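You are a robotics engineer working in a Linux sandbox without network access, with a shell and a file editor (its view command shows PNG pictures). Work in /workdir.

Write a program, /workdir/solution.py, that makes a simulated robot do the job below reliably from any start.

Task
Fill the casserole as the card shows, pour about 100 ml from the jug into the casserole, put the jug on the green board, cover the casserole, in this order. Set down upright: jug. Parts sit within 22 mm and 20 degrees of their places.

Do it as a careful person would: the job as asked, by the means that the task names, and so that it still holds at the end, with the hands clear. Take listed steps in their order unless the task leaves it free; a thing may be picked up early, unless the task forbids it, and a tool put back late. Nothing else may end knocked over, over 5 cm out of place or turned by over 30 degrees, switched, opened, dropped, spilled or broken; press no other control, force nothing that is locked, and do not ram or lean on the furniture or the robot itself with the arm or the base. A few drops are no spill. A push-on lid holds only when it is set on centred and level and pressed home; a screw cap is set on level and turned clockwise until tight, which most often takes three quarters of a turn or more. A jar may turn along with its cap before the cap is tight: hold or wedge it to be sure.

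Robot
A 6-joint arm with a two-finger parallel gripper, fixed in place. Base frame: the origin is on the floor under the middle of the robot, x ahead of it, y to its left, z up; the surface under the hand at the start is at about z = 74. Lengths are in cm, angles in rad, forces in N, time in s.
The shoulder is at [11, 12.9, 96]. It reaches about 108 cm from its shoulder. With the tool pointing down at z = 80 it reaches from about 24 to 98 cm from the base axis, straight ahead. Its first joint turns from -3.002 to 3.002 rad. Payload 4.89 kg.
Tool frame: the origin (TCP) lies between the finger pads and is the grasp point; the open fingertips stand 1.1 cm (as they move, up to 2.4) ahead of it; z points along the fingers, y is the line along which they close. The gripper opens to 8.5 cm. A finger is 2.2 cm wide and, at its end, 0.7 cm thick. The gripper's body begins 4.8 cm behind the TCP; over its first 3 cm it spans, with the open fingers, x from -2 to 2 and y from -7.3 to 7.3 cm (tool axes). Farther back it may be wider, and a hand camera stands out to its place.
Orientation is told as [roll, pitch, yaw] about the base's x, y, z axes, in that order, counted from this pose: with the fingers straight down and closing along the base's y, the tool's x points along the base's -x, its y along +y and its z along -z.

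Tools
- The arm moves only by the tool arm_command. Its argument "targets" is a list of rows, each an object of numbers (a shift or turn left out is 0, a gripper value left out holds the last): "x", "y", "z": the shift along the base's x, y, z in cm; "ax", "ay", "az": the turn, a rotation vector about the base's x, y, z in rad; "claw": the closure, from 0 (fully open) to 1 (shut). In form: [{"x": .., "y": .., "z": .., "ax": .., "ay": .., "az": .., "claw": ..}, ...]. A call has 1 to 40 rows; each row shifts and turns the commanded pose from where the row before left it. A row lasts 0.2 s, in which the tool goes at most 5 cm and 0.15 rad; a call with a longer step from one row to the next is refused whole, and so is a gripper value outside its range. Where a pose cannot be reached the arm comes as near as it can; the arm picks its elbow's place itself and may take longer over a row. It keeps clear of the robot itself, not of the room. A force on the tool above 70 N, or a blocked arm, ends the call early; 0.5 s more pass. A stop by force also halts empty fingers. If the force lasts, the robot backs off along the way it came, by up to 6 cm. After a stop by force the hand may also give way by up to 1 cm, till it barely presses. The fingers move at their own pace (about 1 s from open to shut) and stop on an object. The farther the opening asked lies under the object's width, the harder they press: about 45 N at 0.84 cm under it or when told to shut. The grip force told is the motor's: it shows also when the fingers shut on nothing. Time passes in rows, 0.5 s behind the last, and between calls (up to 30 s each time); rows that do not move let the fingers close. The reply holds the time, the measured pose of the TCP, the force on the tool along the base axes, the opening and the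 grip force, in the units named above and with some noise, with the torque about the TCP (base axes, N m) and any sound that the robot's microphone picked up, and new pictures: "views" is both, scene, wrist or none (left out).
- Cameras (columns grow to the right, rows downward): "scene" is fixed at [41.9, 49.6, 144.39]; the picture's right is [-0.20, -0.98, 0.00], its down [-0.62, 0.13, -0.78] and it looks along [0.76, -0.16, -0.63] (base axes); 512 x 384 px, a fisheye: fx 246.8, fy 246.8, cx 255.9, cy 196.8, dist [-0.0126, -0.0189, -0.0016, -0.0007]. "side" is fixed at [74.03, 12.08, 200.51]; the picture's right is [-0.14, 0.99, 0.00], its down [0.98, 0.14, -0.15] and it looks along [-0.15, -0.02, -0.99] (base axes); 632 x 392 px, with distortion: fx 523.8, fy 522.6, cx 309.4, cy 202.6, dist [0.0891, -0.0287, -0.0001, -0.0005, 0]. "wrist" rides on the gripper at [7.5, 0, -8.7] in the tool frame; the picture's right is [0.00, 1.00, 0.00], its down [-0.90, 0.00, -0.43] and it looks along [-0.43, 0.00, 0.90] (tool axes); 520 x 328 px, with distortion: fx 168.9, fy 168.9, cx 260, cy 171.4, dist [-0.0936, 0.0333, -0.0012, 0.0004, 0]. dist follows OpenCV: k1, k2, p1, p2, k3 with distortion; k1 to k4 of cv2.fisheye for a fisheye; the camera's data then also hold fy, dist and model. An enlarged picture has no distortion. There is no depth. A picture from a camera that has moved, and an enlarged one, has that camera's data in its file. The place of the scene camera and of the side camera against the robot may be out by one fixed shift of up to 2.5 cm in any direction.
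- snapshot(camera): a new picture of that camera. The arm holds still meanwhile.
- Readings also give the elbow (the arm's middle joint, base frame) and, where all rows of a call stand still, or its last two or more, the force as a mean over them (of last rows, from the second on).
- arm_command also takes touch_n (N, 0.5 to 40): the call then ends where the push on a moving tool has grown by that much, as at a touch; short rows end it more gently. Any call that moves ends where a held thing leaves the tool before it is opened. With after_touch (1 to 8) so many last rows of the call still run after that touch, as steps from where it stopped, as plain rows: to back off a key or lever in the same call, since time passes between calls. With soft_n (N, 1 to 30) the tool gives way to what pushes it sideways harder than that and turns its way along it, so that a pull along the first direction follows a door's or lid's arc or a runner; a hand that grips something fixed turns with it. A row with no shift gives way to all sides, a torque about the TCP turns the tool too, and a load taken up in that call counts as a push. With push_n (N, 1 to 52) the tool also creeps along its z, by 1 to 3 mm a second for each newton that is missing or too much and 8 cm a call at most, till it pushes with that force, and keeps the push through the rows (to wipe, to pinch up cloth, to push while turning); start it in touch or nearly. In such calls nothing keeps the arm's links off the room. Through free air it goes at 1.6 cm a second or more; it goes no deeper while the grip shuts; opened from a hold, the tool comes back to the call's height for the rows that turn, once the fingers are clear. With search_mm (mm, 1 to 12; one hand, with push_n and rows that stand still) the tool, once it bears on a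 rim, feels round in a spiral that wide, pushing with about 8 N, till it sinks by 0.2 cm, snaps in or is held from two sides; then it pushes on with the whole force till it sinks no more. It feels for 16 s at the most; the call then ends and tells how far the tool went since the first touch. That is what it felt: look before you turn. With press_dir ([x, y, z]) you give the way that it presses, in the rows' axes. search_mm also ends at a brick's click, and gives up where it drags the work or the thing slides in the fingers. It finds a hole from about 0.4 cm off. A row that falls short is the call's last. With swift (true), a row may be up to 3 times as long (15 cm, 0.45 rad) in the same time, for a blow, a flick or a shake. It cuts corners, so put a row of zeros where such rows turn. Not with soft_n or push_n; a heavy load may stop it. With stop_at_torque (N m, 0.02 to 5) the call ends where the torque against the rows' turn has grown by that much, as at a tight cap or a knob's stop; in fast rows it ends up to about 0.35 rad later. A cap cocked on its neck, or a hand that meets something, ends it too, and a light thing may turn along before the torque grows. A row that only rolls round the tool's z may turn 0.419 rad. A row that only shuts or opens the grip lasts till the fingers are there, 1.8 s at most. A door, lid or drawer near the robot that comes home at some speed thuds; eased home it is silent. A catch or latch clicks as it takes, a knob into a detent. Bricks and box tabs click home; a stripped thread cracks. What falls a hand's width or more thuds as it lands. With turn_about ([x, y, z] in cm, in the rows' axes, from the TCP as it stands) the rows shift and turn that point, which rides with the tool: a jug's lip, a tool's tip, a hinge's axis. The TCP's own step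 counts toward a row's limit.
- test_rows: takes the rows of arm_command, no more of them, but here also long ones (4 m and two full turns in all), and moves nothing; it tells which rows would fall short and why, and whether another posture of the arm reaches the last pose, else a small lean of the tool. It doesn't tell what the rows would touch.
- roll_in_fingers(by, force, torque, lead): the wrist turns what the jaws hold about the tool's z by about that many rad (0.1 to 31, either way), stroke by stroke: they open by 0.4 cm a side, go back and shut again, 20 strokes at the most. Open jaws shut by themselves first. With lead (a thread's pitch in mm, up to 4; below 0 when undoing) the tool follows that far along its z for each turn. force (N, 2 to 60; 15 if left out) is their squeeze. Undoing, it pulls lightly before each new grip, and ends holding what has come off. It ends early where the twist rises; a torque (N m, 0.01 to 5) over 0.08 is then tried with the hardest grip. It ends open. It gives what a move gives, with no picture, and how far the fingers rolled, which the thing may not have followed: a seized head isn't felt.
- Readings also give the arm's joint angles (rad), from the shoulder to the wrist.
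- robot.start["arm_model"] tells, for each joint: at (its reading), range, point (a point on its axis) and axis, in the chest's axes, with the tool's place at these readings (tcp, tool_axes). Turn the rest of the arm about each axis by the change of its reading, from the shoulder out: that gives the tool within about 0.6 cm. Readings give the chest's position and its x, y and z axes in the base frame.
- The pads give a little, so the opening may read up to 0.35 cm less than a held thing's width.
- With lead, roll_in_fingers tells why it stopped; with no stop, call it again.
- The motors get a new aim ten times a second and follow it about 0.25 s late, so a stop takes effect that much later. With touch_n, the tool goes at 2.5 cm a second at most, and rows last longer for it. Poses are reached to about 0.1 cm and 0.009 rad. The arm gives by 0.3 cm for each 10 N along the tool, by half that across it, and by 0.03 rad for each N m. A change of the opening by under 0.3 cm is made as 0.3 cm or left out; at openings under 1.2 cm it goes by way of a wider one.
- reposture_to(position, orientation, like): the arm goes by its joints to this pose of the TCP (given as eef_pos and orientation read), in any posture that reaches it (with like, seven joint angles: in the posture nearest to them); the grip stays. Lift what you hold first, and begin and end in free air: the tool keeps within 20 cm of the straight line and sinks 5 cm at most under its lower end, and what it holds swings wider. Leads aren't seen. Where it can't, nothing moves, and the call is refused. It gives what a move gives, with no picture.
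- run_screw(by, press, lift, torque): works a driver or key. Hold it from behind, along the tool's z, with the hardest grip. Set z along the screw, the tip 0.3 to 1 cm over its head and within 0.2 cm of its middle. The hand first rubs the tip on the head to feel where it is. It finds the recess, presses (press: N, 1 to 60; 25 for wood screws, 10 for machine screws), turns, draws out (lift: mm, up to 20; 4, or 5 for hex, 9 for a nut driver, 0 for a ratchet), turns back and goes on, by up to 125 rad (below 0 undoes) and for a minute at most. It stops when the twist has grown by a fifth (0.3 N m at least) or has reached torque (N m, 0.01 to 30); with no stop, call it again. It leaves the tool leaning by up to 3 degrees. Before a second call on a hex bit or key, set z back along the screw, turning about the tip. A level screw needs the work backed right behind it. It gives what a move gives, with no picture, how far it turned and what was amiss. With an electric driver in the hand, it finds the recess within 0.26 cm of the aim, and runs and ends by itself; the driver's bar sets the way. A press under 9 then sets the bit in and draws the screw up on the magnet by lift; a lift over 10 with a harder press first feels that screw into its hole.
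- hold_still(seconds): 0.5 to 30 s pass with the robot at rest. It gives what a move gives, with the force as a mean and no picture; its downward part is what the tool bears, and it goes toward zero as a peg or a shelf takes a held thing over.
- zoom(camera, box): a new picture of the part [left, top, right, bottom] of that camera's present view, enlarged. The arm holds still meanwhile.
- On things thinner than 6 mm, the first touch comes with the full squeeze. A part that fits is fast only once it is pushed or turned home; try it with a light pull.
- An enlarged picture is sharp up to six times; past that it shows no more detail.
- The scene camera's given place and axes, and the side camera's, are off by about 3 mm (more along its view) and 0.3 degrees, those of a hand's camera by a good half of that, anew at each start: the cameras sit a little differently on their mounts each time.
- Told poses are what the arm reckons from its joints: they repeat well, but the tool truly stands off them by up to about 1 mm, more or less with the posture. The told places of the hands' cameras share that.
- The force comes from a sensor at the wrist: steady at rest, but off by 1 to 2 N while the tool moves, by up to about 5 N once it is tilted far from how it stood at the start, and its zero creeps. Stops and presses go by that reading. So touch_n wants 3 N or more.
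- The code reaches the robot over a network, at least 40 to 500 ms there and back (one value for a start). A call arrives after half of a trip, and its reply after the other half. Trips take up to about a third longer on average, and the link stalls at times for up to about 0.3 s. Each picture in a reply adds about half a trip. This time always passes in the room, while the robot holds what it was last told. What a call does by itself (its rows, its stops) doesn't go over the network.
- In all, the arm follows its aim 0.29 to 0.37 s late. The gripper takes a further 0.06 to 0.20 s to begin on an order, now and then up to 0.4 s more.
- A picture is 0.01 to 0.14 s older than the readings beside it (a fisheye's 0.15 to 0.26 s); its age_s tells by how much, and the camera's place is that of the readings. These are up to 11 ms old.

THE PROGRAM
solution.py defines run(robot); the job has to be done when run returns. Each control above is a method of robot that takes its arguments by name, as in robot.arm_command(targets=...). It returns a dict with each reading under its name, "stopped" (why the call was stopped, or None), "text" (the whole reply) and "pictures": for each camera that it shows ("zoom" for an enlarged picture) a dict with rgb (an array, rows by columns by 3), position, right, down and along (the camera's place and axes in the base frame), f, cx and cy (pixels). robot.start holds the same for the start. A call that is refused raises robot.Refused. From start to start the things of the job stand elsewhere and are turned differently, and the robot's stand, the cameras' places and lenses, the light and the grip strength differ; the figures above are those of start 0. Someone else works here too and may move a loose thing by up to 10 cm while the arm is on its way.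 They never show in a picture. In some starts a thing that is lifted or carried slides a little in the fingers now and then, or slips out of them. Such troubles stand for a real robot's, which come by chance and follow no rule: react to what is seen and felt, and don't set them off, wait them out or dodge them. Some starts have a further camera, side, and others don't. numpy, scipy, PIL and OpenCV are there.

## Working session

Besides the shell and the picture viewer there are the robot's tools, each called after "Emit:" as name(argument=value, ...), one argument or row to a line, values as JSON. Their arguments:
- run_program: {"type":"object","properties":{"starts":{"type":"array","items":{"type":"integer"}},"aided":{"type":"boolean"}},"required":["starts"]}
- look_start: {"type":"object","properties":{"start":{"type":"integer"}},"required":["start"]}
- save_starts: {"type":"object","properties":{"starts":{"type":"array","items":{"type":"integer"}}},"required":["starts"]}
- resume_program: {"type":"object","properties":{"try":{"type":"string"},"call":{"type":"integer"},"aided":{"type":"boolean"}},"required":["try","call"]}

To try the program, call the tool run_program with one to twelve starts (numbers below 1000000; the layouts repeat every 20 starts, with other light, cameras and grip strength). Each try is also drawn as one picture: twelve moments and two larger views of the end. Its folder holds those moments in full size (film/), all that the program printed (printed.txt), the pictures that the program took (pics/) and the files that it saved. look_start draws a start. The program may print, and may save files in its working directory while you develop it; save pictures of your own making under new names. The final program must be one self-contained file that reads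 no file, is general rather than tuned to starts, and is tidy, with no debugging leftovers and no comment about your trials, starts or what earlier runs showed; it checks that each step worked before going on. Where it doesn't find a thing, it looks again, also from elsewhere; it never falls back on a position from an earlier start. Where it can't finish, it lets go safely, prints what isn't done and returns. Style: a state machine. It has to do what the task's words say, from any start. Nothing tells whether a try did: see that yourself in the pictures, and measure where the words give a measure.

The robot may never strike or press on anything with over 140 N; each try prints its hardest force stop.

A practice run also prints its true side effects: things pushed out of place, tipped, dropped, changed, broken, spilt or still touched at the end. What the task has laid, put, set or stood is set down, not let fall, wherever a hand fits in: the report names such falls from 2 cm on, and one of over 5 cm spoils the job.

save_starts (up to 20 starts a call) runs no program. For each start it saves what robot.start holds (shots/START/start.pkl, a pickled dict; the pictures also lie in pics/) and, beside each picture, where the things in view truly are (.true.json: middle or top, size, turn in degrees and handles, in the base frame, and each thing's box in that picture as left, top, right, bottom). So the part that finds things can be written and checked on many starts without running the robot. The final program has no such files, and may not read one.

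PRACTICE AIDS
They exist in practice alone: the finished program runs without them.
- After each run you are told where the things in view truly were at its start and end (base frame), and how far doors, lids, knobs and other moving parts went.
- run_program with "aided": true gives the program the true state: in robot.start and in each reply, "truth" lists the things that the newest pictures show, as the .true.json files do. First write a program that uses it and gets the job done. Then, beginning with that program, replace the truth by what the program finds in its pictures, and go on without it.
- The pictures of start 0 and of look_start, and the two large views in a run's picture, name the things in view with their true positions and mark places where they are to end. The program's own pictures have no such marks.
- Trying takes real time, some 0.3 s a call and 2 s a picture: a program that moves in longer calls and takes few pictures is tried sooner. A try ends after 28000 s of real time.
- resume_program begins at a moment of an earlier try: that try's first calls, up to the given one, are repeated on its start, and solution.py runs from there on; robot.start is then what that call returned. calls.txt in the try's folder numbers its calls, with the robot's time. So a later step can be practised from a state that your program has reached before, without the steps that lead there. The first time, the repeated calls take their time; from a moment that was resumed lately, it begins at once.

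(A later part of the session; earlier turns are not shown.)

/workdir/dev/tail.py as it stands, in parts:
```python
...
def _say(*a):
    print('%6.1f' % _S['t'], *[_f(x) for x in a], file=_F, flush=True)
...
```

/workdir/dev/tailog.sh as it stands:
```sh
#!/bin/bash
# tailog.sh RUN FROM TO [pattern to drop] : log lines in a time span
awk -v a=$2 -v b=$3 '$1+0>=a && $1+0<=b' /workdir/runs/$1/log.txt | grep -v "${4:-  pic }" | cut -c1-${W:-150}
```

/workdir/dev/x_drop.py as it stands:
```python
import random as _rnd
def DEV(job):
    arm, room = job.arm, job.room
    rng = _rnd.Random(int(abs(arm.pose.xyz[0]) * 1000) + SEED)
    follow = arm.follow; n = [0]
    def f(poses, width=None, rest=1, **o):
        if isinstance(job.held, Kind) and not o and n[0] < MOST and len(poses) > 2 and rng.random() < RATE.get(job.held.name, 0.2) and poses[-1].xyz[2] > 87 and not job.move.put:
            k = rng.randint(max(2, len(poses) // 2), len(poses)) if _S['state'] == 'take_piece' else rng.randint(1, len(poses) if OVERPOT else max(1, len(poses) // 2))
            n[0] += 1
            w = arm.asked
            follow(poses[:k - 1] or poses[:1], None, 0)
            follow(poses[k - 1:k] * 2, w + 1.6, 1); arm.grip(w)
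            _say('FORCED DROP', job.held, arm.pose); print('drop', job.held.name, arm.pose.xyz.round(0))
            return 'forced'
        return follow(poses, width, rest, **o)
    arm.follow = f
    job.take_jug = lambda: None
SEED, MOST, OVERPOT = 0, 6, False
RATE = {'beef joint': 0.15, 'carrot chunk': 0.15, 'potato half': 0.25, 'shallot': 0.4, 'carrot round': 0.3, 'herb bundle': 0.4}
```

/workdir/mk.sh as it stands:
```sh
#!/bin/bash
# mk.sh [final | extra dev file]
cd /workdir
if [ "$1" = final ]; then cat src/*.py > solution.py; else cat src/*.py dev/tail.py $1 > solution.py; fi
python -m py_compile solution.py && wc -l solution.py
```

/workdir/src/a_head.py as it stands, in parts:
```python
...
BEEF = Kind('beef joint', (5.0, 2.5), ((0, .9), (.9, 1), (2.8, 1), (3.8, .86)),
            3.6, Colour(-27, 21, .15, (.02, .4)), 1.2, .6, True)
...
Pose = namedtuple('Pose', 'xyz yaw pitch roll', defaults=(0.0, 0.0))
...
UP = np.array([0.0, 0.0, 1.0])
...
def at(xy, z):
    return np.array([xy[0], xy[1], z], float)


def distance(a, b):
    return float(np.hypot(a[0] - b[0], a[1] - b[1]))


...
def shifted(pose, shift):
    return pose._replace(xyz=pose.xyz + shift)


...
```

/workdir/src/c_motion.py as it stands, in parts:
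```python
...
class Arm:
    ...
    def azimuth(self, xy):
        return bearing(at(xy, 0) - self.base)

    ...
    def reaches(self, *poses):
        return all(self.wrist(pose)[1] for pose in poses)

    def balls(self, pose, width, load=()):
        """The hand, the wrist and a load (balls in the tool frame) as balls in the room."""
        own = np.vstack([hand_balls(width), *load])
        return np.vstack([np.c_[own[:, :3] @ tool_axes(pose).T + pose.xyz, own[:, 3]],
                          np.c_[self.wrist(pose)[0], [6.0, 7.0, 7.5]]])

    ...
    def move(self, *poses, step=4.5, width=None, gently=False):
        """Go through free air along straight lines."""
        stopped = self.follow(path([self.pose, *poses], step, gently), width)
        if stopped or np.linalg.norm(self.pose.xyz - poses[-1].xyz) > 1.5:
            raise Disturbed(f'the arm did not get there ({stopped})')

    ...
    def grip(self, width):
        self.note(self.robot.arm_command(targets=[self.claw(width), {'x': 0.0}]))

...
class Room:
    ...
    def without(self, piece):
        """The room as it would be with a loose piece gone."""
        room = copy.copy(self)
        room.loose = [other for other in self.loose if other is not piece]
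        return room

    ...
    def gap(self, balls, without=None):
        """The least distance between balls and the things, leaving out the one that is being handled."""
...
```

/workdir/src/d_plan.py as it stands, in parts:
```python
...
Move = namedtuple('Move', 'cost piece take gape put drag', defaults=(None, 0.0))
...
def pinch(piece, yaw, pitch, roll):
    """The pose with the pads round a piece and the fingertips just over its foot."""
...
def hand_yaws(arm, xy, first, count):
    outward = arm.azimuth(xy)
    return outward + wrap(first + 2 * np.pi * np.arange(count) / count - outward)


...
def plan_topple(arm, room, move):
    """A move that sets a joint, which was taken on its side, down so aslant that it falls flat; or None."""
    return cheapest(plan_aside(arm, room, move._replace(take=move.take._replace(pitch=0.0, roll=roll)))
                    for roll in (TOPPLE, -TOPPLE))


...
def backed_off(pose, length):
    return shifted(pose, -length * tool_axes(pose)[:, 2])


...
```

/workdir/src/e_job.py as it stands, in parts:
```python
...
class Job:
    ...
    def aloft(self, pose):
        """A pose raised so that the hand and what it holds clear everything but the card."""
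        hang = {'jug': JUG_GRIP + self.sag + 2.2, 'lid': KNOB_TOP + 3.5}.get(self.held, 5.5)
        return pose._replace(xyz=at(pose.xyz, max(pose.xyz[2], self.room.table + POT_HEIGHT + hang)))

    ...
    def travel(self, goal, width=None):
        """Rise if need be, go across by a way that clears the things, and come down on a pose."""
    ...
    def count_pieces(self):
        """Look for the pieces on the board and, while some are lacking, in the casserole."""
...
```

Emit:
run_program(
  starts=[20,25],
  aided=true,
)

```text
start 20: the program ran to its end; ended at 141 s after 71 calls; force stops 0; side effects: none; picture: runs/021_start20/film.png
truly, at the start (base frame, cm): casserole middle [69.1, 12.6, 78.3], turned -93.0 degrees; seared beef joint middle [66.6, -20.4, 76.7], turned 19.0 degrees; seared beef joint middle [79.1, -16.9, 76.7], turned 13.0 degrees; carrot chunk middle [70.8, -46.9, 76.2], turned 73.0 degrees; carrot chunk middle [76.9, -45.2, 76.2], turned 19.0 degrees; carrot chunk middle [83.1, -43.5, 76.2], turned 159.0 degrees; carrot chunk middle [89.2, -41.8, 76.2], turned 68.0 degrees; carrot chunk middle [69.1, -40.9, 76.2], turned 61.0 degrees; potato half middle [67.4, -34.8, 76.0], turned 107.0 degrees; potato half middle [73.5, -33.1, 76.0], turned -163.0 degrees; potato half middle [79.7, -31.4, 76.0], turned 131.0 degrees; potato half middle [85.9, -29.6, 76.0], turned 52.0 degrees; potato half middle [87.6, -35.7, 76.0], turned 122.0 degrees; peeled shallot middle [75.2, -39.1, 76.4], turned 22.0 degrees; peeled shallot middle [81.4, -37.4, 76.4], turned 103.0 degrees; carrot round middle [65.6, -28.3, 75.4], turned 129.0 degrees
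truly, at the end (base frame, cm): casserole middle [69.1, 12.6, 78.3], turned -93.0 degrees; seared beef joint middle [65.9, 12.8, 76.4], turned 86.0 degrees; seared beef joint middle [72.5, 12.2, 76.4], turned 87.0 degrees; carrot chunk middle [70.8, -46.9, 76.2], turned 73.0 degrees; carrot chunk middle [76.9, -45.2, 76.2], turned 19.0 degrees; carrot chunk middle [83.1, -43.5, 76.2], turned 159.0 degrees; carrot chunk middle [89.2, -41.8, 76.2], turned 68.0 degrees; carrot chunk middle [69.1, -40.9, 76.2], turned 61.0 degrees; potato half middle [67.4, -34.8, 76.0], turned 107.0 degrees; potato half middle [73.5, -33.1, 76.0], turned -163.0 degrees; potato half middle [79.7, -31.4, 76.0], turned 131.0 degrees; potato half middle [85.9, -29.6, 76.0], turned 52.0 degrees; potato half middle [87.6, -35.7, 76.0], turned 122.0 degrees; peeled shallot middle [75.2, -39.1, 76.4], turned 22.0 degrees; peeled shallot middle [81.4, -37.4, 76.4], turned 103.0 degrees; carrot round middle [65.6, -28.3, 75.4], turned 129.0 degrees

start 25: the program ran to its end; ended at 58 s after 31 calls; force stops 1, the hardest at 84 N; side effects: none; picture: runs/021_start25/film.png
truly, at the start (base frame, cm): casserole middle [67.1, 8.9, 78.3], turned -93.0 degrees; seared beef joint middle [90.8, -41.6, 76.7], turned -162.0 degrees; seared beef joint middle [78.2, -45.0, 76.7], turned -167.0 degrees; carrot chunk middle [86.9, -15.0, 76.2], turned -108.0 degrees; carrot chunk middle [80.7, -16.7, 76.2], turned -161.0 degrees; carrot chunk middle [74.5, -18.4, 76.2], turned -22.0 degrees; carrot chunk middle [68.3, -20.0, 76.2], turned -112.0 degrees; carrot chunk middle [88.5, -21.1, 76.2], turned -120.0 degrees; potato half middle [90.1, -27.2, 76.0], turned -74.0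 degrees; potato half middle [84.0, -28.9, 76.0], turned 17.0 degrees; potato half middle [77.8, -30.5, 76.0], turned -49.0 degrees; potato half middle [71.6, -32.2, 76.0], turned -129.0 degrees; potato half middle [70.0, -26.1, 76.0], turned -58.0 degrees; peeled shallot middle [82.3, -22.8, 76.4], turned -158.0 degrees; peeled shallot middle [76.1, -24.4, 76.4], turned -78.0 degrees; carrot round middle [91.9, -33.7, 75.4], turned -52.0 degrees
truly, at the end (base frame, cm): casserole middle [66.7, 8.7, 78.3], turned -90.0 degrees; seared beef joint middle [90.8, -41.6, 76.7], turned -162.0 degrees; seared beef joint middle [58.2, -12.0, 75.9], turned 166.0 degrees; carrot chunk middle [86.9, -15.0, 76.2], turned -108.0 degrees; carrot chunk middle [80.7, -16.7, 76.2], turned -161.0 degrees; carrot chunk middle [74.5, -18.4, 76.2], turned -22.0 degrees; carrot chunk middle [68.3, -20.0, 76.2], turned -112.0 degrees; carrot chunk middle [88.5, -21.1, 76.2], turned -120.0 degrees; potato half middle [90.1, -27.2, 76.0], turned -74.0 degrees; potato half middle [84.0, -28.9, 76.0], turned 17.0 degrees; potato half middle [77.8, -30.5, 76.0], turned -49.0 degrees; potato half middle [71.6, -32.2, 76.0], turned -129.0 degrees; potato half middle [70.0, -26.1, 76.0], turned -58.0 degrees; peeled shallot middle [82.3, -22.8, 76.4], turned -158.0 degrees; peeled shallot middle [76.1, -24.4, 76.4], turned -78.0 degrees; carrot round middle [91.9, -33.7, 75.4], turned -52.0 degrees
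the arm did not get there (stopped in row 8: the force on the tool passed its limit at 84 N (the readings are from after the stop); the commanded pose is now the measured one)
```

```bash
cd /workdir && python dev/an.py 021_start20 | cut -c1-170; W=120 dev/tailog.sh 021_start20 62 125 "  pic \|decide"
```

```text
== 021_start20 end t  140.7 
   worst piece: off 63.8 cm, turn 70, tilt 0
  64.1   # [58.83 -8.63 88.09] y-13 p0 r-28 w8.43/8.40 0.1N [ 0.4 -0.4 -0.9] 
  66.5   # [ 58.08 -11.35  78.47] y-13 p-0 r-29 w8.43/8.40 0.2N [ 0.8 -0.2 -1. ] 
  69.5   # [ 58.1  -11.28  78.54] y-13 p-0 r-29 w4.32/4.30 0.1N [ 0.3 -0.3 -0.1] stopped in row 2: the held thing left t
  71.2   # [ 58.13 -11.42  88.03] y-13 p0 r-29 w4.28/4.30 0.1N [ 1.1 -0.2 -2.3] 
  74.6   # [ 57.79 -12.81  88.04] y-13 p0 r46 w4.28/4.30 0.0N [-2.4 -1.4  1.2] 
  76.1   # [ 57.83 -12.9   81.83] y-13 p-0 r46 w4.28/4.30 0.2N [-0.9 -2.   1.6] 
  77.8   # [ 57.85 -12.91  81.3 ] y-13 p-0 r46 w4.28/4.30 0.0N [-2.7 -2.1  1.2] stopped in row 5: the force on the tool 
  79.4   # [ 57.85 -12.98  81.38] y-13 p-0 r45 w7.55/7.50 0.0N [-2.3 -2.   4. ] 
  81.3   # [ 56.86 -17.08  85.47] y-13 p-0 r46 w7.48/7.50 0.0N [-1.5 -2.   1.2] 
  82.5   # [ 56.86 -17.07  88.08] y-13 p-0 r46 w7.48/7.50 0.1N [-2.3 -1.7  1.2] 
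  82.5 STATE count_pieces
  85.4   # [ 73.85 -29.8  106.77] y-24 p-3 r0 w8.47/8.53 0.1N [-0.7 -0.4 -1. ] 
  85.4      find_board -> [ 76.59 -30.91] z74.85 y105 q0.95
  85.4      find_pieces -> [carrot round[ 65.59 -28.31] z74.85 y0 q0.96, potato half[ 67.39 -34.81] z74.85 y106 q0.95, b
  85.4 STATE choose_piece
  85.4 STATE take_piece
  92.3   # [ 79.23 -16.62  88.04] y13 p-0 r0 w6.80/6.80 0.1N [ 0.2 -0.8 -1. ] 
  92.3      find_pieces -> [beef joint[ 79.2 -16.8] z74.85 y14 q0.94]
  94.5   # [ 79.18 -16.84  82.65] y14 p0 r-0 w6.80/6.80 0.1N [-0.1 -0.3 -1.2] 
  97.3   # [ 79.22 -16.84  78.11] y14 p0 r0 w6.80/6.80 0.1N [ 0.7 -0.7 -0.6] 
  97.3      find_pieces -> [beef joint[ 79.13 -16.83] z74.85 y14 q0.87]
  99.5   # [ 79.23 -16.84  78.14] y14 p0 r0 w4.79/4.40 10.3N [ 0.8 -0.3 -0.4] 
 101.3   # [ 79.12 -16.81  88.02] y14 p-0 r0 w4.79/4.40 9.8N [ 0.4 -1.  -2. ] 
 101.3 STATE place_piece
 104.6   # [72.42 12.5  88.07] y87 p0 r0 w4.79/4.40 10.5N [-0.3 -1.  -1.6] 
 104.6      track_pot -> [69.08 12.66] z74.05 y-93 q1.00
 106.4   # [72.44 12.49 82.35] y87 p-0 r-0 w4.79/4.40 9.9N [-0.1 -1.2 -1.5] 
 110.7   # [72.41 12.43 77.88] y87 p-0 r-0 w4.79/4.40 10.2N [ 0.1 -0.1 -1.8] stopped in row 18: the force on the tool ch
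 112.2   # [72.42 12.43 77.91] y87 p-0 r-0 w5.58/5.60 0.0N [ 0.5 -0.7 -0.1] 
 114.0   # [72.41 12.43 88.06] y87 p-0 r-0 w5.58/5.60 0.0N [-0.4 -1.  -0.5] 
 114.0 STATE check_piece
 114.0      find_pieces -> [beef joint[72.48 12.35] z74.58 y88 q0.77]
 114.0 STATE choose_piece
 114.0 STATE take_piece
 118.5   # [ 57.71 -14.17  88.05] y-9 p0 r0 w6.77/6.80 0.1N [-0.3 -0.3 -0.6] 
 118.5      find_pieces -> [beef joint[ 57.73 -14.28] z74.05 y168 q0.98]
 120.6   # [ 57.78 -14.27  81.8 ] y-12 p-0 r-0 w6.77/6.80 0.1N [ 1.1 -1.6  0.6] 
 123.3   # [ 57.62 -14.25  77.28] y-12 p0 r-0 w6.77/6.80 0.1N [ 0.9 -1.2  0.6] 
 123.3      find_pieces -> [beef joint[ 57.7  -14.26] z74.05 y168 q0.92]
```

```bash
cd /workdir && cat > dev/x_beef.py <<'E'
def DEV(job):
    arm, room = job.arm, job.room
    def go():
        st = job.find_casserole
        while st != job.decide: st = st()
        job.count_pieces()
        b = min((p for p in room.loose if p.kind is BEEF), key=lambda p: distance(p.xy, arm.base))
        yaw = min(hand_yaws(arm, b.xy, b.yaw, 2), key=lambda y: abs(y - arm.azimuth(b.xy)))
        take = pinch(b, yaw, 0, 0)
        job.travel(job.aloft(take), 7); arm.move(take, step=2); arm.grip(4.3); arm.move(job.aloft(take))
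        room.loose = room.without(b).loose
        opts = [Pose(at((x, y), room.table + z), arm.azimuth((x, y)) + 1.57 * s, 0, 1.35 * r) for z in (6.5, 7.5, 8.5) for x in (60, 56, 52) for y in (-12, -16, -8) for s in (1, -1) for r in (1, -1)]
        put = next(p for p in opts if arm.reaches(p, job.aloft(p), backed_off(p, 5)) and room.gap(arm.balls(p, 7)) > 1.3 and room.gap(arm.balls(backed_off(p, 5), 7)) > 1.3)
        print(put)
        job.travel(shifted(put, 14 * UP)); arm.move(put, step=2); arm.grip(8.4); arm.move(backed_off(arm.pose, 5), step=2); arm.move(shifted(arm.pose, 14 * UP))
        job.counted = False; job.move = Move(0, b, None, 7)
        m = job.missing
        job.missing = lambda: [p for p in m() if p.kind is BEEF]
        job.inspect_filling = lambda: None
        return job.decide
    def safe():
        try: return go()
        except Disturbed as e: print(e)
    return safe
E
./mk.sh dev/x_beef.py
```

```text
1895 solution.py
```

Emit:
run_program(
  starts=[20],
  aided=true,
)

```text
start 20: the program ran to its end; ended at 289 s after 160 calls; force stops 0; side effects: none; picture: runs/022_start20/film.png
truly, at the start (base frame, cm): casserole middle [69.1, 12.6, 78.3], turned -93.0 degrees; seared beef joint middle [66.6, -20.4, 76.7], turned 19.0 degrees; seared beef joint middle [79.1, -16.9, 76.7], turned 13.0 degrees; carrot chunk middle [70.8, -46.9, 76.2], turned 73.0 degrees; carrot chunk middle [76.9, -45.2, 76.2], turned 19.0 degrees; carrot chunk middle [83.1, -43.5, 76.2], turned 159.0 degrees; carrot chunk middle [89.2, -41.8, 76.2], turned 68.0 degrees; carrot chunk middle [69.1, -40.9, 76.2], turned 61.0 degrees; potato half middle [67.4, -34.8, 76.0], turned 107.0 degrees; potato half middle [73.5, -33.1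, 76.0], turned -163.0 degrees; potato half middle [79.7, -31.4, 76.0], turned 131.0 degrees; potato half middle [85.9, -29.6, 76.0], turned 52.0 degrees; potato half middle [87.6, -35.7, 76.0], turned 122.0 degrees; peeled shallot middle [75.2, -39.1, 76.4], turned 22.0 degrees; peeled shallot middle [81.4, -37.4, 76.4], turned 103.0 degrees; carrot round middle [65.6, -28.3, 75.4], turned 129.0 degrees
truly, at the end (base frame, cm): casserole middle [69.1, 12.6, 78.3], turned -93.0 degrees; seared beef joint middle [65.8, 12.7, 76.4], turned 86.0 degrees; seared beef joint middle [72.4, 12.3, 76.4], turned 86.0 degrees; carrot chunk middle [71.6, -47.5, 76.2], turned 72.0 degrees; carrot chunk middle [77.8, -45.8, 76.2], turned 18.0 degrees; carrot chunk middle [84.0, -44.2, 76.2], turned 158.0 degrees; carrot chunk middle [90.2, -42.6, 76.2], turned 68.0 degrees; carrot chunk middle [70.0, -41.4, 76.2], turned 60.0 degrees; potato half middle [68.4, -35.3, 76.0], turned 106.0 degrees; potato half middle [74.6, -33.7, 76.0], turned -164.0 degrees; potato half middle [80.8, -32.0, 76.0], turned 131.0 degrees; potato half middle [87.0, -30.4, 76.0], turned 51.0 degrees; potato half middle [88.6, -36.5, 76.0], turned 121.0 degrees; peeled shallot middle [76.2, -39.8, 76.4], turned 21.0 degrees; peeled shallot middle [82.4, -38.1, 76.4], turned 102.0 degrees; carrot round middle [66.7, -28.8, 75.4], turned 128.0 degrees
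Pose(xyz=array([ 56.  , -16.  ,  80.56]), yaw=1.260238989770801, pitch=0, roll=1.35)
```

```bash
cd /workdir && python dev/an.py 022_start20 | cut -c1-170; W=110 dev/tailog.sh 022_start20 105 190 "  pic \|decide"
```

```text
== 022_start20 end t  288.7 
   worst piece: off 64.4 cm, turn 71, tilt 0
 106.9   # [ 87.77 -34.99  89.14] y-23 p-0 r-0 w8.43/8.53 0.0N [-0.8 -1.1 -1. ] 
 109.5   # [ 88.45 -15.08  89.26] y-23 p-0 r-0 w8.43/8.53 0.0N [-0.1 -1.1 -0.7] 
 109.5      fit_tumbled -> potato half[ 80.86 -31.98] z74.86 y-50 q0.95
 109.5 STATE examine_piece
 113.2   # [ 80.32 -41.8   89.17] y-17 p0 r-0 w8.43/8.53 0.1N [ 0.5 -0.2  0. ] 
 115.7   # [ 91.52 -25.64  89.23] y-17 p0 r0 w8.43/8.53 0.0N [ 0.  -0.8  0. ] 
 118.3   # [83.33 -8.26 89.23] y-17 p-0 r-0 w8.43/8.53 0.1N [ 0.1 -1.4 -0.5] 
 118.3      fit_tumbled -> carrot round[ 85.31 -23.85] z74.86 y118 q0.89
 118.3 STATE examine_piece
 123.5   # [ 67.22 -56.21  89.21] y-30 p0 r0 w8.43/8.53 0.1N [ 0.9 -1.8 -0.1] 
 126.1   # [ 82.78 -43.43  89.22] y-30 p-0 r0 w8.43/8.53 0.1N [ 0.2 -0.2 -0.5] 
 128.6   # [ 85.61 -23.78  89.2 ] y-30 p-0 r0 w8.43/8.53 0.0N [-0.3 -1.5 -0.8] 
 128.6      fit_tumbled -> shallot[ 76.27 -39.7 ] z74.86 y89 q0.99
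 128.6 STATE examine_piece
 132.0   # [ 80.75 -48.    89.18] y-21 p0 r-0 w8.43/8.53 0.0N [ 0.1  0.1 -0.4] 
 134.6   # [ 90.32 -31.57  89.27] y-21 p-0 r-0 w8.43/8.53 0.0N [ 0.3 -0.8 -1. ] 
 136.9   # [ 86.08 -14.77  89.21] y-21 p0 r0 w8.43/8.53 0.1N [-0.5 -0.9  0.6] 
 136.9      fit_tumbled -> potato half[ 87.04 -30.35] z74.86 y-132 q0.97
 136.9 STATE examine_piece
 141.0   # [ 78.87 -51.98  89.16] y-24 p-0 r0 w8.43/8.53 0.1N [ 0.1 -0.1 -0.3] 
 143.5   # [ 88.31 -36.29  89.29] y-24 p-0 r-0 w8.43/8.53 0.1N [-0.6 -1.1 -0.7] 
 145.9   # [ 88.56 -20.8   89.15] y-24 p-0 r-0 w8.43/8.53 0.1N [-0.3 -1.6  0.1] 
 145.9      fit_tumbled -> potato half[ 88.67 -36.45] z74.86 y121 q0.96
 145.9 STATE examine_piece
 149.9   # [ 66.7  -50.61  89.28] y-26 p0 r0 w8.43/8.53 0.0N [ 0.5  0.4 -0.8] 
 152.5   # [ 81.39 -37.02  89.16] y-26 p-0 r0 w8.43/8.53 0.1N [ 0.1 -0.2 -0.5] 
 155.2   # [ 83.15 -17.13  89.22] y-26 p0 r-0 w8.43/8.53 0.1N [ 0.2 -0.6  0. ] 
 155.2      fit_tumbled -> potato half[ 74.66 -33.6 ] z74.86 y19 q0.93
 155.2 STATE examine_piece
 160.0   # [ 74.35 -55.09  89.27] y-26 p-0 r0 w8.43/8.53 0.1N [-0.1 -0.5 -0.4] 
 162.6   # [ 86.51 -40.09  89.21] y-27 p-0 r-0 w8.43/8.53 0.1N [-0.5 -1.3 -0.9] 
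 165.2   # [ 90.97 -21.63  89.24] y-27 p0 r0 w8.43/8.53 0.1N [ 0.1 -1.5 -0.3] 
 165.2      fit_tumbled -> shallot[ 82.45 -38.07] z74.86 y179 q0.98
 165.2 STATE examine_piece
 169.9   # [ 60.83 -62.97  89.2 ] y-36 p-0 r0 w8.43/8.53 0.0N [ 0.6 -0.3 -0.4] 
 173.3   # [ 77.59 -52.12  89.26] y-36 p0 r-0 w8.43/8.53 0.2N [-0.4 -0.8 -0.7] 
 176.8   # [ 82.76 -32.74  89.18] y-36 p0 r-0 w8.43/8.53 0.1N [ 0.  -1.4 -0.3] 
 176.8      fit_tumbled -> carrot chunk[ 71.68 -47.46] z74.86 y-174 q0.84
 176.8 STATE examine_piece
 181.1   # [ 68.06 -61.83  89.15] y-33 p-0 r0 w8.43/8.53 0.1N [-0.1 -0.2  0.1] 
 183.8   # [ 81.68 -48.39  89.18] y-33 p0 r0 w8.43/8.53 0.1N [-0.3 -0.8 -0.9] 
 186.4   # [ 88.12 -30.44  89.28] y-32 p0 r-0 w8.43/8.53 0.0N [-0.2 -0.6  0.3] 
 186.4      fit_tumbled -> carrot chunk[ 77.88 -45.78] z74.86 y166 q0.83
 186.4 STATE examine_piece
```

```bash
cd /workdir && sed -e 's/SEED, MOST, OVERPOT = 0, 6, False/SEED, MOST, OVERPOT = 1, 2, True/' -e 's/^        if isinstance(job.held, Kind) and not o/        if _S["state"] == "place_piece" and isinstance(job.held, Kind) and not o/' -e 's/rng.randint(1, len(poses) if OVERPOT/rng.randint(len(poses) - 2, len(poses) if OVERPOT/' dev/x_drop.py > dev/x_drop2.py && cat >> dev/x_drop2.py <<'E'
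RATE = {'beef joint': 0.0, 'carrot chunk': 0.15, 'potato half': 0.2, 'shallot': 0.4, 'carrot round': 0.3, 'herb bundle': 0.4}
_DEV0 = DEV
def DEV(job):
    _DEV0(job)
    take = job.take_piece; done = []
    def take_piece():
        st = take()
        if job.held is BEEF and not done:
            done.append(1); job.move = plan_topple(job.arm, job.room, job.move); _say('TOPPLE', job.move)
        return st
    job.take_piece = take_piece
E
./mk.sh dev/x_drop2.py
```

```text
1901 solution.py
```

Emit:
run_program(
  starts=[26,29,30,31,32,33],
  aided=true,
)

```text
start 26: the program ran to its end; ended at 799 s after 416 calls; force stops 2, the hardest at 70 N; side effects: none; picture: runs/023_start26/film.png
truly, at the start (base frame, cm): casserole middle [70.2, 15.5, 78.3], turned -89.0 degrees; seared beef joint middle [60.3, -38.6, 76.7], turned 175.0 degrees; seared beef joint middle [47.4, -36.9, 76.7], turned 170.0 degrees; carrot chunk middle [66.9, -12.6, 76.2], turned -131.0 degrees; carrot chunk middle [60.6, -11.7, 76.2], turned 176.0 degrees; carrot chunk middle [54.3, -10.9, 76.2], turned -45.0 degrees; carrot chunk middle [47.9, -10.0, 76.2], turned -135.0 degrees; carrot chunk middle [66.1, -18.8, 76.2], turned -142.0 degrees; potato half middle [65.2, -25.1, 76.0], turned -97.0 degrees; potato half middle [58.9, -24.2, 76.0], turned -6.0 degrees; potato half middle [52.5, -23.3, 76.0], turned -72.0 degrees; potato half middle [46.2, -22.5, 76.0], turned -152.0 degrees; potato half middle [47.1, -16.2, 76.0], turned -81.0 degrees; peeled shallot middle [59.7, -18.0, 76.4], turned 179.0 degrees; peeled shallot middle [53.4, -17.1, 76.4], turned -101.0 degrees; carrot round middle [64.3, -31.7, 75.4], turned -74.0 degrees
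truly, at the end (base frame, cm): casserole middle [73.3, 23.7, 78.3], turned -95.0 degrees; seared beef joint middle [76.6, 23.1, 76.4], turned -97.0 degrees; seared beef joint middle [70.0, 23.9, 76.4], turned -94.0 degrees; carrot chunk middle [78.3, 30.8, 75.9], turned -64.0 degrees; carrot chunk middle [74.0, 32.3, 75.9], turned -87.0 degrees; carrot chunk middle [67.4, 15.6, 75.9], turned -17.0 degrees; carrot chunk middle [47.9, -10.0, 76.2], turned -135.0 degrees; carrot chunk middle [81.2, 27.2, 75.9], turned -99.0 degrees; potato half middle [65.2, -25.1, 76.0], turned -97.0 degrees; potato half middle [58.9, -24.2, 76.0], turned -6.0 degrees; potato half middle [52.5, -23.3, 76.0], turned -72.0 degrees; potato half middle [46.2, -22.5, 76.0], turned -152.0 degrees; potato half middle [47.1, -16.2, 76.0], turned -81.0 degrees; peeled shallot middle [59.7, -18.0, 76.4], turned 179.0 degrees; peeled shallot middle [53.4, -17.1, 76.4], turned -101.0 degrees; carrot round middle [64.9, -31.5, 75.4], turned -79.0 degrees
drop carrot chunk [64. 19. 88.]
216 again: the arm did not get there (forced)
251 again: the fingers met something over the carrot chunk
269 again: the casserole has moved
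303 again: the fingers met something over the carrot chunk
321 again: the casserole has moved
357 again: the fingers met something over the carrot chunk
375 again: the casserole has moved
413 again: what was held has left the fingers
429 again: the casserole has moved
463 again: the fingers met something over the carrot round
500 again: the fingers met something over the carrot round
537 again: the fingers met something over the carrot round
570 again: the arm did not get there (stopped in row 5: the force on the tool passed its limit at 70 N (the readings are from after the stop); the commanded pose is now the measured one)
604 again: the fingers met something over the carrot round
639 again: the fingers met something over the carrot round
675 again: the fingers met something over the carrot round
698 again: the casserole has moved
732 again: the arm did not get there (stopped in row 5: the force on the tool passed its limit at 70 N (the readings are from after the stop); the commanded pose is now the measured one)
766 again: the fingers met something over the carrot round
Stopped: could not take the carrot chunk for place 6. Not done: filling the casserole, pouring the wine, putting the jug on the board, covering the casserole.

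start 29: the program ran to its end; ended at 556 s after 285 calls; force stops 0; side effects: none; picture: runs/023_start29/film.png
truly, at the start (base frame, cm): casserole middle [61.6, -42.9, 78.3], turned -138.0 degrees; seared beef joint middle [33.2, -48.3, 76.7], turned -44.0 degrees; seared beef joint middle [42.1, -57.8, 76.7], turned -49.0 degrees; carrot chunk middle [11.5, -64.1, 76.2], turned 10.0 degrees; carrot chunk middle [15.9, -68.8, 76.2], turned -44.0 degrees; carrot chunk middle [20.2, -73.5, 76.2], turned 96.0 degrees; carrot chunk middle [24.6, -78.2, 76.2], turned 6.0 degrees; carrot chunk middle [16.2, -59.9, 76.2], turned -2.0 degrees; potato half middle [20.8, -55.6, 76.0], turned 44.0 degrees; potato half middle [25.1, -60.3, 76.0], turned 134.0 degrees; potato half middle [29.5, -65.0, 76.0], turned 69.0 degrees; potato half middle [33.8, -69.7, 76.0], turned -11.0 degrees; potato half middle [29.2, -73.9, 76.0], turned 59.0 degrees; peeled shallot middle [20.5, -64.6, 76.4], turned -41.0 degrees; peeled shallot middle [24.9, -69.2, 76.4], turned 40.0 degrees; carrot round middle [25.7, -51.0, 75.4], turned 66.0 degrees
truly, at the end (base frame, cm): casserole middle [61.6, -42.9, 78.3], turned -138.0 degrees; seared beef joint middle [59.4, -40.6, 76.4], turned 42.0 degrees; seared beef joint middle [63.9, -45.7, 76.4], turned 41.0 degrees; carrot chunk middle [64.4, -34.4, 75.9], turned -13.0 degrees; carrot chunk middle [68.2, -37.0, 75.9], turned -100.0 degrees; carrot chunk middle [70.3, -41.1, 75.9], turned -172.0 degrees; carrot chunk middle [70.2, -45.7, 75.9], turned 84.0 degrees; carrot chunk middle [59.8, -34.3, 75.9], turned 1.0 degrees; potato half middle [53.0, -40.3, 75.8], turned 172.0 degrees; potato half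 middle [52.8, -45.1, 75.8], turned -167.0 degrees; potato half middle [55.2, -49.1, 75.8], turned 36.0 degrees; potato half middle [59.0, -51.5, 75.8], turned -105.0 degrees; potato half middle [63.6, -51.7, 75.8], turned 99.0 degrees; peeled shallot middle [55.6, -36.4, 76.2], turned -11.0 degrees; peeled shallot middle [67.5, -49.5, 76.2], turned 64.0 degrees; carrot round middle [61.2, -39.1, 78.9], turned 81.0 degrees
drop carrot chunk [ 70. -46.  88.]
144 again: the arm did not get there (forced)

start 30: the program ran to its end; ended at 581 s after 304 calls; force stops 0; side effects: none; picture: runs/023_start30/film.png
truly, at the start (base frame, cm): casserole middle [64.4, 14.3, 78.3], turned -89.0 degrees; seared beef joint middle [56.6, -32.3, 76.7], turned 100.0 degrees; seared beef joint middle [55.2, -19.4, 76.7], turned 94.0 degrees; carrot chunk middle [83.5, -32.4, 76.2], turned 153.0 degrees; carrot chunk middle [82.8, -26.1, 76.2], turned 100.0 degrees; carrot chunk middle [82.1, -19.7, 76.2], turned -120.0 degrees; carrot chunk middle [81.3, -13.4, 76.2], turned 149.0 degrees; carrot chunk middle [77.2, -33.1, 76.2], turned 142.0 degrees; potato half middle [71.0, -33.8, 76.0], turned -172.0 degrees; potato half middle [70.3, -27.5, 76.0], turned -82.0 degrees; potato half middle [69.5, -21.1, 76.0], turned -148.0 degrees; potato half middle [68.8, -14.8, 76.0], turned 132.0 degrees; potato half middle [75.1, -14.1, 76.0], turned -157.0 degrees; peeled shallot middle [76.5, -26.8, 76.4], turned 103.0 degrees; peeled shallot middle [75.8, -20.4, 76.4], turned -176.0 degrees; carrot round middle [64.3, -34.6, 75.4], turned -150.0 degrees
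truly, at the end (base frame, cm): casserole middle [64.4, 14.3, 78.3], turned -89.0 degrees; seared beef joint middle [67.8, 14.7, 76.4], turned 89.0 degrees; seared beef joint middle [61.1, 14.2, 76.4], turned 91.0 degrees; carrot chunk middle [72.0, 18.9, 75.9], turned -153.0 degrees; carrot chunk middle [68.7, 22.1, 75.9], turned -180.0 degrees; carrot chunk middle [64.3, 23.2, 75.9], turned -15.0 degrees; carrot chunk middle [56.6, 18.7, 75.9], turned 100.0 degrees; carrot chunk middle [59.8, 22.1, 75.9], turned 108.0 degrees; potato half middle [69.1, 6.8, 75.8], turned 116.0 degrees; potato half middle [64.8, 5.5, 75.8], turned -86.0 degrees; potato half middle [60.1, 6.3, 75.8], turned -124.0 degrees; potato half middle [56.8, 9.7, 75.8], turned -152.0 degrees; potato half middle [72.2, 10.0, 75.8], turned 150.0 degrees; peeled shallot middle [73.1, 14.5, 76.2], turned 125.0 degrees; peeled shallot middle [55.4, 14.1, 76.2], turned -160.0 degrees; carrot round middle [67.6, 12.2, 78.9], turned -122.0 degrees
drop herb bundle [61.  8. 88.]
490 again: the arm did not get there (forced)
Stopped: could not find the herb bundle for place 17. Not done: filling the casserole, pouring the wine, putting the jug on the board, covering the casserole.

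start 31: the program ran to its end; ended at 812 s after 431 calls; force stops 0; side effects: none; picture: runs/023_start31/film.png
truly, at the start (base frame, cm): casserole middle [64.0, 19.6, 78.3], turned -93.0 degrees; seared beef joint middle [35.7, -20.4, 76.7], turned 91.0 degrees; seared beef joint middle [36.1, -7.5, 76.7], turned 86.0 degrees; carrot chunk middle [62.2, -24.5, 76.2], turned 145.0 degrees; carrot chunk middle [62.5, -18.1, 76.2], turned 91.0 degrees; carrot chunk middle [62.7, -11.7, 76.2], turned -129.0 degrees; carrot chunk middle [62.9, -5.3, 76.2], turned 141.0 degrees; carrot chunk middle [55.9, -24.3, 76.2], turned 133.0 degrees; potato half middle [49.6, -24.0, 76.0], turned 179.0 degrees; potato half middle [49.9, -17.6, 76.0], turned -90.0 degrees; potato half middle [50.1, -11.3, 76.0], turned -156.0 degrees; potato half middle [50.3, -4.9, 76.0], turned 124.0 degrees; potato half middle [56.6, -5.1, 76.0], turned -165.0 degrees; peeled shallot middle [56.2, -17.9, 76.4], turned 95.0 degrees; peeled shallot middle [56.4, -11.5, 76.4], turned 175.0 degrees; carrot round middle [42.9, -23.8, 75.4], turned -159.0 degrees
truly, at the end (base frame, cm): casserole middle [48.5, 19.5, 78.3], turned -95.0 degrees; seared beef joint middle [51.7, 19.4, 76.4], turned 86.0 degrees; seared beef joint middle [45.3, 19.7, 76.4], turned 86.0 degrees; carrot chunk middle [45.1, -8.4, 76.2], turned -33.0 degrees; carrot chunk middle [62.5, -18.1, 76.2], turned 91.0 degrees; carrot chunk middle [62.7, -11.7, 76.2], turned -129.0 degrees; carrot chunk middle [62.9, -5.3, 76.2], turned 141.0 degrees; carrot chunk middle [55.9, -24.3, 76.2], turned 133.0 degrees; potato half middle [49.6, -24.0, 76.0], turned 179.0 degrees; potato half middle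 [49.9, -17.7, 76.0], turned -90.0 degrees; potato half middle [50.1, -11.3, 76.0], turned -156.0 degrees; potato half middle [50.3, -4.9, 76.0], turned 124.0 degrees; potato half middle [56.6, -5.1, 76.0], turned -165.0 degrees; peeled shallot middle [56.2, -17.9, 76.4], turned 95.0 degrees; peeled shallot middle [56.4, -11.5, 76.4], turned 175.0 degrees; carrot round middle [42.9, -23.8, 75.4], turned -159.0 degrees
drop carrot chunk [72. 23. 88.]
142 again: the arm did not get there (forced)
185 again: the fingers met something over the carrot round
204 again: the casserole has moved
237 again: the fingers met something over the carrot round
257 again: the casserole has moved
289 again: the fingers met something over the carrot round
325 again: the fingers met something over the carrot round
345 again: the casserole has moved
378 again: the fingers met something over the carrot round
418 again: the fingers met something over the carrot round
438 again: the casserole has moved
470 again: the fingers met something over the carrot round
506 again: the fingers met something over the carrot round
526 again: the casserole has moved
562 again: what was held has left the fingers
577 again: the casserole has moved
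616 again: what was held has left the fingers
632 again: the casserole has moved
671 again: what was held has left the fingers
687 again: the casserole has moved
727 again: what was held has left the fingers
744 again: the casserole has moved
Stopped: could not take the carrot chunk for place 3. Not done: filling the casserole, pouring the wine, putting the jug on the board, covering the casserole.

start 32: the program ran to its end; ended at 855 s after 482 calls; force stops 2, the hardest at 70 N; side effects: none; picture: runs/023_start32/film.png
truly, at the start (base frame, cm): casserole middle [70.5, -42.7, 78.3], turned -138.0 degrees; seared beef joint middle [47.8, -53.7, 76.7], turned -47.0 degrees; seared beef joint middle [56.2, -63.6, 76.7], turned -52.0 degrees; carrot chunk middle [25.5, -68.6, 76.2], turned 7.0 degrees; carrot chunk middle [29.6, -73.5, 76.2], turned -46.0 degrees; carrot chunk middle [33.7, -78.4, 76.2], turned 94.0 degrees; carrot chunk middle [37.9, -83.3, 76.2], turned 3.0 degrees; carrot chunk middle [30.3, -64.5, 76.2], turned -4.0 degrees; potato half middle [35.1, -60.5, 76.0], turned 42.0 degrees; potato half middle [39.2, -65.3, 76.0], turned 132.0 degrees; potato half middle [43.4, -70.2, 76.0], turned 66.0 degrees; potato half middle [47.5, -75.1, 76.0], turned -14.0 degrees; potato half middle [42.7, -79.2, 76.0], turned 57.0 degrees; peeled shallot middle [34.4, -69.4, 76.4], turned -43.0 degrees; peeled shallot middle [38.5, -74.3, 76.4], turned 38.0 degrees; carrot round middle [40.2, -56.1, 75.4], turned 64.0 degrees
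truly, at the end (base frame, cm): casserole middle [75.8, -42.0, 78.3], turned -148.0 degrees; seared beef joint middle [73.9, -39.3, 76.4], turned 32.0 degrees; seared beef joint middle [77.7, -44.9, 76.4], turned 32.0 degrees; carrot chunk middle [79.9, -34.1, 75.9], turned -36.0 degrees; carrot chunk middle [83.3, -37.3, 75.9], turned -117.0 degrees; carrot chunk middle [84.6, -41.7, 75.9], turned 168.0 degrees; carrot chunk middle [83.8, -46.2, 75.9], turned 45.0 degrees; carrot chunk middle [75.4, -33.1, 75.9], turned -22.0 degrees; potato half middle [35.1, -60.5, 76.0], turned 42.0 degrees; potato half middle [67.0, -39.2, 75.9], turned -174.0 degrees; potato half middle [68.4, -46.8, 75.8], turned 28.0 degrees; potato half middle [71.8, -50.1, 75.8], turned -116.0 degrees; potato half middle [76.3, -50.8, 75.8], turned 89.0 degrees; peeled shallot middle [34.4, -69.4, 76.4], turned -43.0 degrees; peeled shallot middle [38.5, -74.3, 76.4], turned 38.0 degrees; carrot round middle [40.2, -56.1, 75.4], turned 64.0 degrees
drop potato half [ 68. -51.  88.]
278 again: the arm did not get there (forced)
drop potato half [ 62. -45.  88.]
343 again: the arm did not get there (forced)
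375 again: the fingers met something over the potato half
408 again: the fingers met something over the potato half
439 again: the arm did not get there (stopped in row 5: the force on the tool passed its limit at 70 N (the readings are from after the stop); the commanded pose is now the measured one)
468 again: the arm did not get there (stopped in row 5: the force on the tool passed its limit at 70 N (the readings are from after the stop); the commanded pose is now the measured one)
502 again: the fingers met something over the potato half
535 again: the fingers met something over the potato half
550 again: the casserole has moved
583 again: the fingers met something over the potato half
616 again: the fingers met something over the potato half
630 again: the casserole has moved
663 again: the fingers met something over the potato half
696 again: the fingers met something over the potato half
729 again: the fingers met something over the potato half
743 again: the casserole has moved
776 again: the fingers met something over the potato half
791 again: the casserole has moved
823 again: the fingers met something over the potato half
Stopped: could not take the potato half for place 11. Not done: filling the casserole, pouring the wine, putting the jug on the board, covering the casserole.

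start 33: the program ran to its end; ended at 991 s after 469 calls; force stops 8, the hardest at 75 N; side effects: none; picture: runs/023_start33/film.png
truly, at the start (base frame, cm): casserole middle [69.2, 18.7, 78.3], turned -89.0 degrees; seared beef joint middle [65.3, -16.1, 76.7], turned -104.0 degrees; seared beef joint middle [61.5, -28.5, 76.7], turned -109.0 degrees; carrot chunk middle [40.7, -5.2, 76.2], turned -50.0 degrees; carrot chunk middle [38.9, -11.3, 76.2], turned -104.0 degrees; carrot chunk middle [37.0, -17.5, 76.2], turned 36.0 degrees; carrot chunk middle [35.1, -23.6, 76.2], turned -54.0 degrees; carrot chunk middle [46.8, -7.1, 76.2], turned -62.0 degrees; potato half middle [52.8, -8.9, 76.0], turned -16.0 degrees; potato half middle [50.9, -15.1, 76.0], turned 74.0 degrees; potato half middle [49.0, -21.2, 76.0], turned 9.0 degrees; potato half middle [47.1, -27.3, 76.0], turned -71.0 degrees; potato half middle [41.1, -25.4, 76.0], turned -1.0 degrees; peeled shallot middle [44.9, -13.2, 76.4], turned -101.0 degrees; peeled shallot middle [43.0, -19.3, 76.4], turned -20.0 degrees; carrot round middle [59.2, -10.9, 75.4], turned 6.0 degrees
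truly, at the end (base frame, cm): casserole middle [73.3, 17.8, 78.3], turned -77.0 degrees; seared beef joint middle [76.8, 18.5, 76.4], turned -78.0 degrees; seared beef joint middle [70.1, 17.3, 76.4], turned -79.0 degrees; carrot chunk middle [76.0, 26.3, 75.9], turned 31.0 degrees; carrot chunk middle [71.5, 26.5, 75.9], turned 18.0 degrees; carrot chunk middle [64.8, 20.5, 75.9], turned 22.0 degrees; carrot chunk middle [67.3, 24.5, 75.9], turned -92.0 degrees; carrot chunk middle [79.8, 23.9, 75.9], turned -10.0 degrees; potato half middle [75.1, 9.3, 75.8], turned -77.0 degrees; potato half middle [64.2, 13.4, 75.8], turned 67.0 degrees; potato half middle [79.4, 11.6, 75.8], turned -42.0 degrees; potato half middle [81.9, 15.5, 75.8], turned -12.0 degrees; potato half middle [41.1, -25.4, 76.0], turned -1.0 degrees; peeled shallot middle [44.9, -13.2, 76.4], turned -101.0 degrees; peeled shallot middle [43.0, -19.3, 76.4], turned -20.0 degrees; carrot round middle [59.2, -10.9, 75.4], turned 6.0 degrees
210 again: the fingers closed on no carrot chunk
drop potato half [65. 11. 88.]
412 again: the arm did not get there (forced)
450 again: the fingers met something over the potato half
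472 again: the casserole has moved
509 again: the fingers met something over the potato half
531 again: the casserole has moved
568 again: the arm did not get there (stopped in row 5: the force on the tool passed its limit at 70 N (the readings are from after the stop); the commanded pose is now the measured one)
604 again: the arm did not get there (stopped in row 5: the force on the tool passed its limit at 70 N (the readings are from after the stop); the commanded pose is now the measured one)
642 again: the fingers met something over the potato half
684 again: the arm did not get there (stopped in row 5: the force on the tool passed its limit at 70 N (the readings are from after the stop); the commanded pose is now the measured one)
723 again: the fingers met something over the potato half
761 again: the arm did not get there (stopped in row 5: the force on the tool passed its limit at 75 N (the readings are from after the stop); the commanded pose is now the measured one)
799 again: the arm did not get there (stopped in row 5: the force on the tool passed its limit at 70 N (the readings are from after the stop); the commanded pose is now the measured one)
836 again: the arm did not get there (stopped in row 5: the force on the tool passed its limit at 74 N (the readings are from after the stop); the commanded pose is now the measured one)
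875 again: the fingers met something over the potato half
914 again: the arm did not get there (stopped in row 5: the force on the tool passed its limit at 75 N (the readings are from after the stop); the commanded pose is now the measured one)
953 again: the arm did not get there (stopped in row 5: the force on the tool passed its limit at 70 N (the readings are from after the stop); the commanded pose is now the measured one)
Stopped: could not take the potato half for place 11. Not done: filling the casserole, pouring the wine, putting the jug on the board, covering the casserole.
```

```bash
cd /workdir && python dev/an.py 023 | grep "==\|tilted" | cut -c1-170 | head -40; for a in "26 216 252" "31 142 186" "32 343 376" "33 412 451"; do set -- $a; echo "--- $1"; W=220 dev/tailog.sh 023_start$1 $2 $3 "  pic \|decide\|track_pot\|find_board\|STATE\|w8.[45]" | cut -c1-200 | tail -9; done
```

```text
== 023_start26 end t  798.7 
   tilted: pic 12 t67 seared beef joint [57.9, -32.6, 77.3] tilt 16 yaw -180.0
== 023_start29 end t  555.7 
   tilted: pic 21 t150 carrot chunk [65.5, -39.1, 75.9] tilt 180 yaw 67.0
   tilted: pic 29 t195 carrot chunk [70.1, -45.6, 75.9] tilt 180 yaw 84.0
== 023_start30 end t  580.8 
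   tilted: pic 11 t65 seared beef joint [61.7, -30.6, 77.3] tilt 15 yaw 90.0
== 023_start31 end t  812.0 
   tilted: pic 11 t64 seared beef joint [43.7, -6.6, 77.3] tilt 17 yaw 153.0
== 023_start32 end t  855.0 
   tilted: pic 50 t348 potato half [60.9, -41.6, 75.9] tilt 126 yaw -164.0
   tilted: pic 92 t541 potato half [62.4, -40.8, 75.9] tilt 126 yaw -167.0
   tilted: pic 109 t622 potato half [64.0, -39.9, 75.9] tilt 126 yaw -170.0
   tilted: pic 133 t735 potato half [65.3, -39.2, 75.9] tilt 126 yaw -173.0
   tilted: pic 143 t782 potato half [67.0, -39.2, 75.9] tilt 126 yaw -174.0
== 023_start33 end t  991.2 
   tilted: pic 13 t74 seared beef joint [57.5, -26.0, 77.3] tilt 15 yaw -95.0
--- 26
 229.8      find_pieces -> [carrot chunk[74.46 23.11] z74.74 y0 q0.61]
 229.8      find_pieces -> [carrot chunk[70.07 24.16] z74.74 y0 q0.53]
 236.5      find_pieces -> [carrot chunk[65.02  6.25] z74.74 y0 q0.90, carrot round[74.62 23.47] z74.74 y0 q0.77, carrot round[78.13 20.07] z74.74 y0 q0.74, carrot round[70.09 24.73] z74.74 y0 q0.72]
 243.1      fit_tumbled -> carrot chunk[65.19  6.57] z74.74 y-81 q0.68
 243.1      plan_detour -> [5.07, carrot chunk[65.19  6.57] z74.74 y-81 q0.68, [65.19  6.57 77.57] y-24 p0 r0, 4.72, [ 66.27 -17.27  77.84] y-24 p0 r0, 0.00]
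 247.6   # [65.18  6.55 88.23] y-24 p-0 r-0 w4.73/4.72 0.0N [ 0.   0.  -0.3] 
 249.3   # [65.19  6.45 81.19] y-23 p-0 r-0 w5.58/4.72 2.2N [-0.4 -3.   3.9] 
 251.0   # [65.25  6.51 80.04] y-23 p0 r-0 w5.71/4.72 1.8N [-0.9 -2.   3.3] stopped in row 5: the force on the tool changed by as much as was asked; the commanded pose now lies on the row's line, as f
 251.0 DISTURBED the fingers met something over the carrot chunk
--- 31
 155.2      find_pieces -> [beef joint[60.79 19.37] z74.61 y89 q0.75]
 161.5      find_pieces -> [carrot chunk[74.23 19.56] z74.61 y0 q0.74]
 169.9      fit_tumbled -> carrot round[44.52 -2.55] z74.88 y-175 q0.89
 177.4      fit_tumbled -> carrot round[74.21 19.66] z76.16 y133 q0.45
 177.4      plan_detour -> [4.14, carrot round[74.21 19.66] z76.16 y133 q0.45, [74.21 19.66 78.67] y76 p0 r-0, 5.46, [37.16 -4.62 77.39] y76 p0 r-0, 0.00]
 181.9   # [74.23 19.67 88.1 ] y76 p0 r-0 w5.45/5.46 0.0N [-0.1  0.6  0.2] 
 183.6   # [74.29 19.71 80.71] y76 p-0 r0 w6.23/5.46 2.2N [2.8 0.  3.7] 
 185.2   # [74.31 19.69 79.8 ] y76 p-0 r-0 w6.32/5.46 2.3N [1.9 1.6 3.4] stopped in row 5: the force on the tool changed by as much as was asked; the commanded pose now lies on the row's line, as far 
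 185.2 DISTURBED the fingers met something over the carrot round
--- 32
 353.3      find_pieces -> [potato half[ 67.93 -51.34] z74.51 y75 q0.95]
 353.3      find_pieces -> [potato half[ 63.98 -48.74] z74.51 y42 q0.95]
 361.0      find_pieces -> [potato half[ 63.96 -48.85] z74.51 y42 q0.94, potato half[ 67.88 -51.4 ] z74.51 y75 q0.92, potato half[ 72.56 -51.48] z74.51 y103 q0.88, potato half[ 60.56 -41.48] z74.51 y3
 368.3      fit_tumbled -> potato half[ 60.76 -41.45] z74.51 y-158 q0.80
 368.3      plan_detour -> [6.82, potato half[ 60.76 -41.45] z74.51 y-158 q0.80, [ 60.76 -41.45  77.06] y22 p0 r-0, 4.14, [ 26.91 -68.    77.33] y22 p0 r-0, 0.00]
 372.4   # [ 60.73 -41.44  88.05] y21 p0 r0 w4.10/4.14 0.0N [0.4 0.2 0. ] 
 374.1   # [ 60.85 -41.58  80.68] y22 p-0 r0 w4.14/4.14 1.7N [ 0.7 -0.7 10.4] 
 375.1   # [ 60.86 -41.59  80.63] y22 p-0 r1 w4.07/4.14 0.1N [ 0.5 -0.5  0.8] stopped in row 2: the force on the tool changed by as much as was asked; the commanded pose now lies on the row's line, as
 375.1 DISTURBED the fingers met something over the potato half
--- 33
 425.2      find_pieces -> [potato half[73.92 11.27] z74.58 y126 q0.94]
 425.2      find_pieces -> [potato half[69.37  9.95] z74.58 y88 q0.93]
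 433.6      find_pieces -> [potato half[69.28  9.82] z74.58 y89 q0.94, potato half[73.84 11.19] z74.58 y124 q0.93, potato half[77.21 14.42] z74.58 y-26 q0.89, potato half[59.42 16.07] z74.58 y53 q0.87
 442.6      fit_tumbled -> potato half[59.57 16.18] z74.58 y53 q0.90
 442.6      plan_detour -> [7.36, potato half[59.57 16.18] z74.58 y53 q0.90, [59.57 16.18 77.13] y-37 p0 r0, 5.64, [41.83 -5.66 77.4 ] y-37 p0 r0, 0.00]
 446.6   # [59.56 16.19 88.1 ] y53 p-0 r-0 w5.04/5.04 0.0N [-1.   1.2 -0.8] 
 448.6   # [59.57 16.21 80.48] y53 p0 r0 w5.88/5.04 2.1N [-2.2  1.9  5. ] 
 449.8   # [59.58 16.21 80.46] y53 p0 r0 w5.88/5.04 2.5N [-2.3  0.9  4.7] stopped in row 2: the force on the tool changed by as much as was asked; the commanded pose now lies on the row's line, as far
 449.8 DISTURBED the fingers met something over the potato half
```

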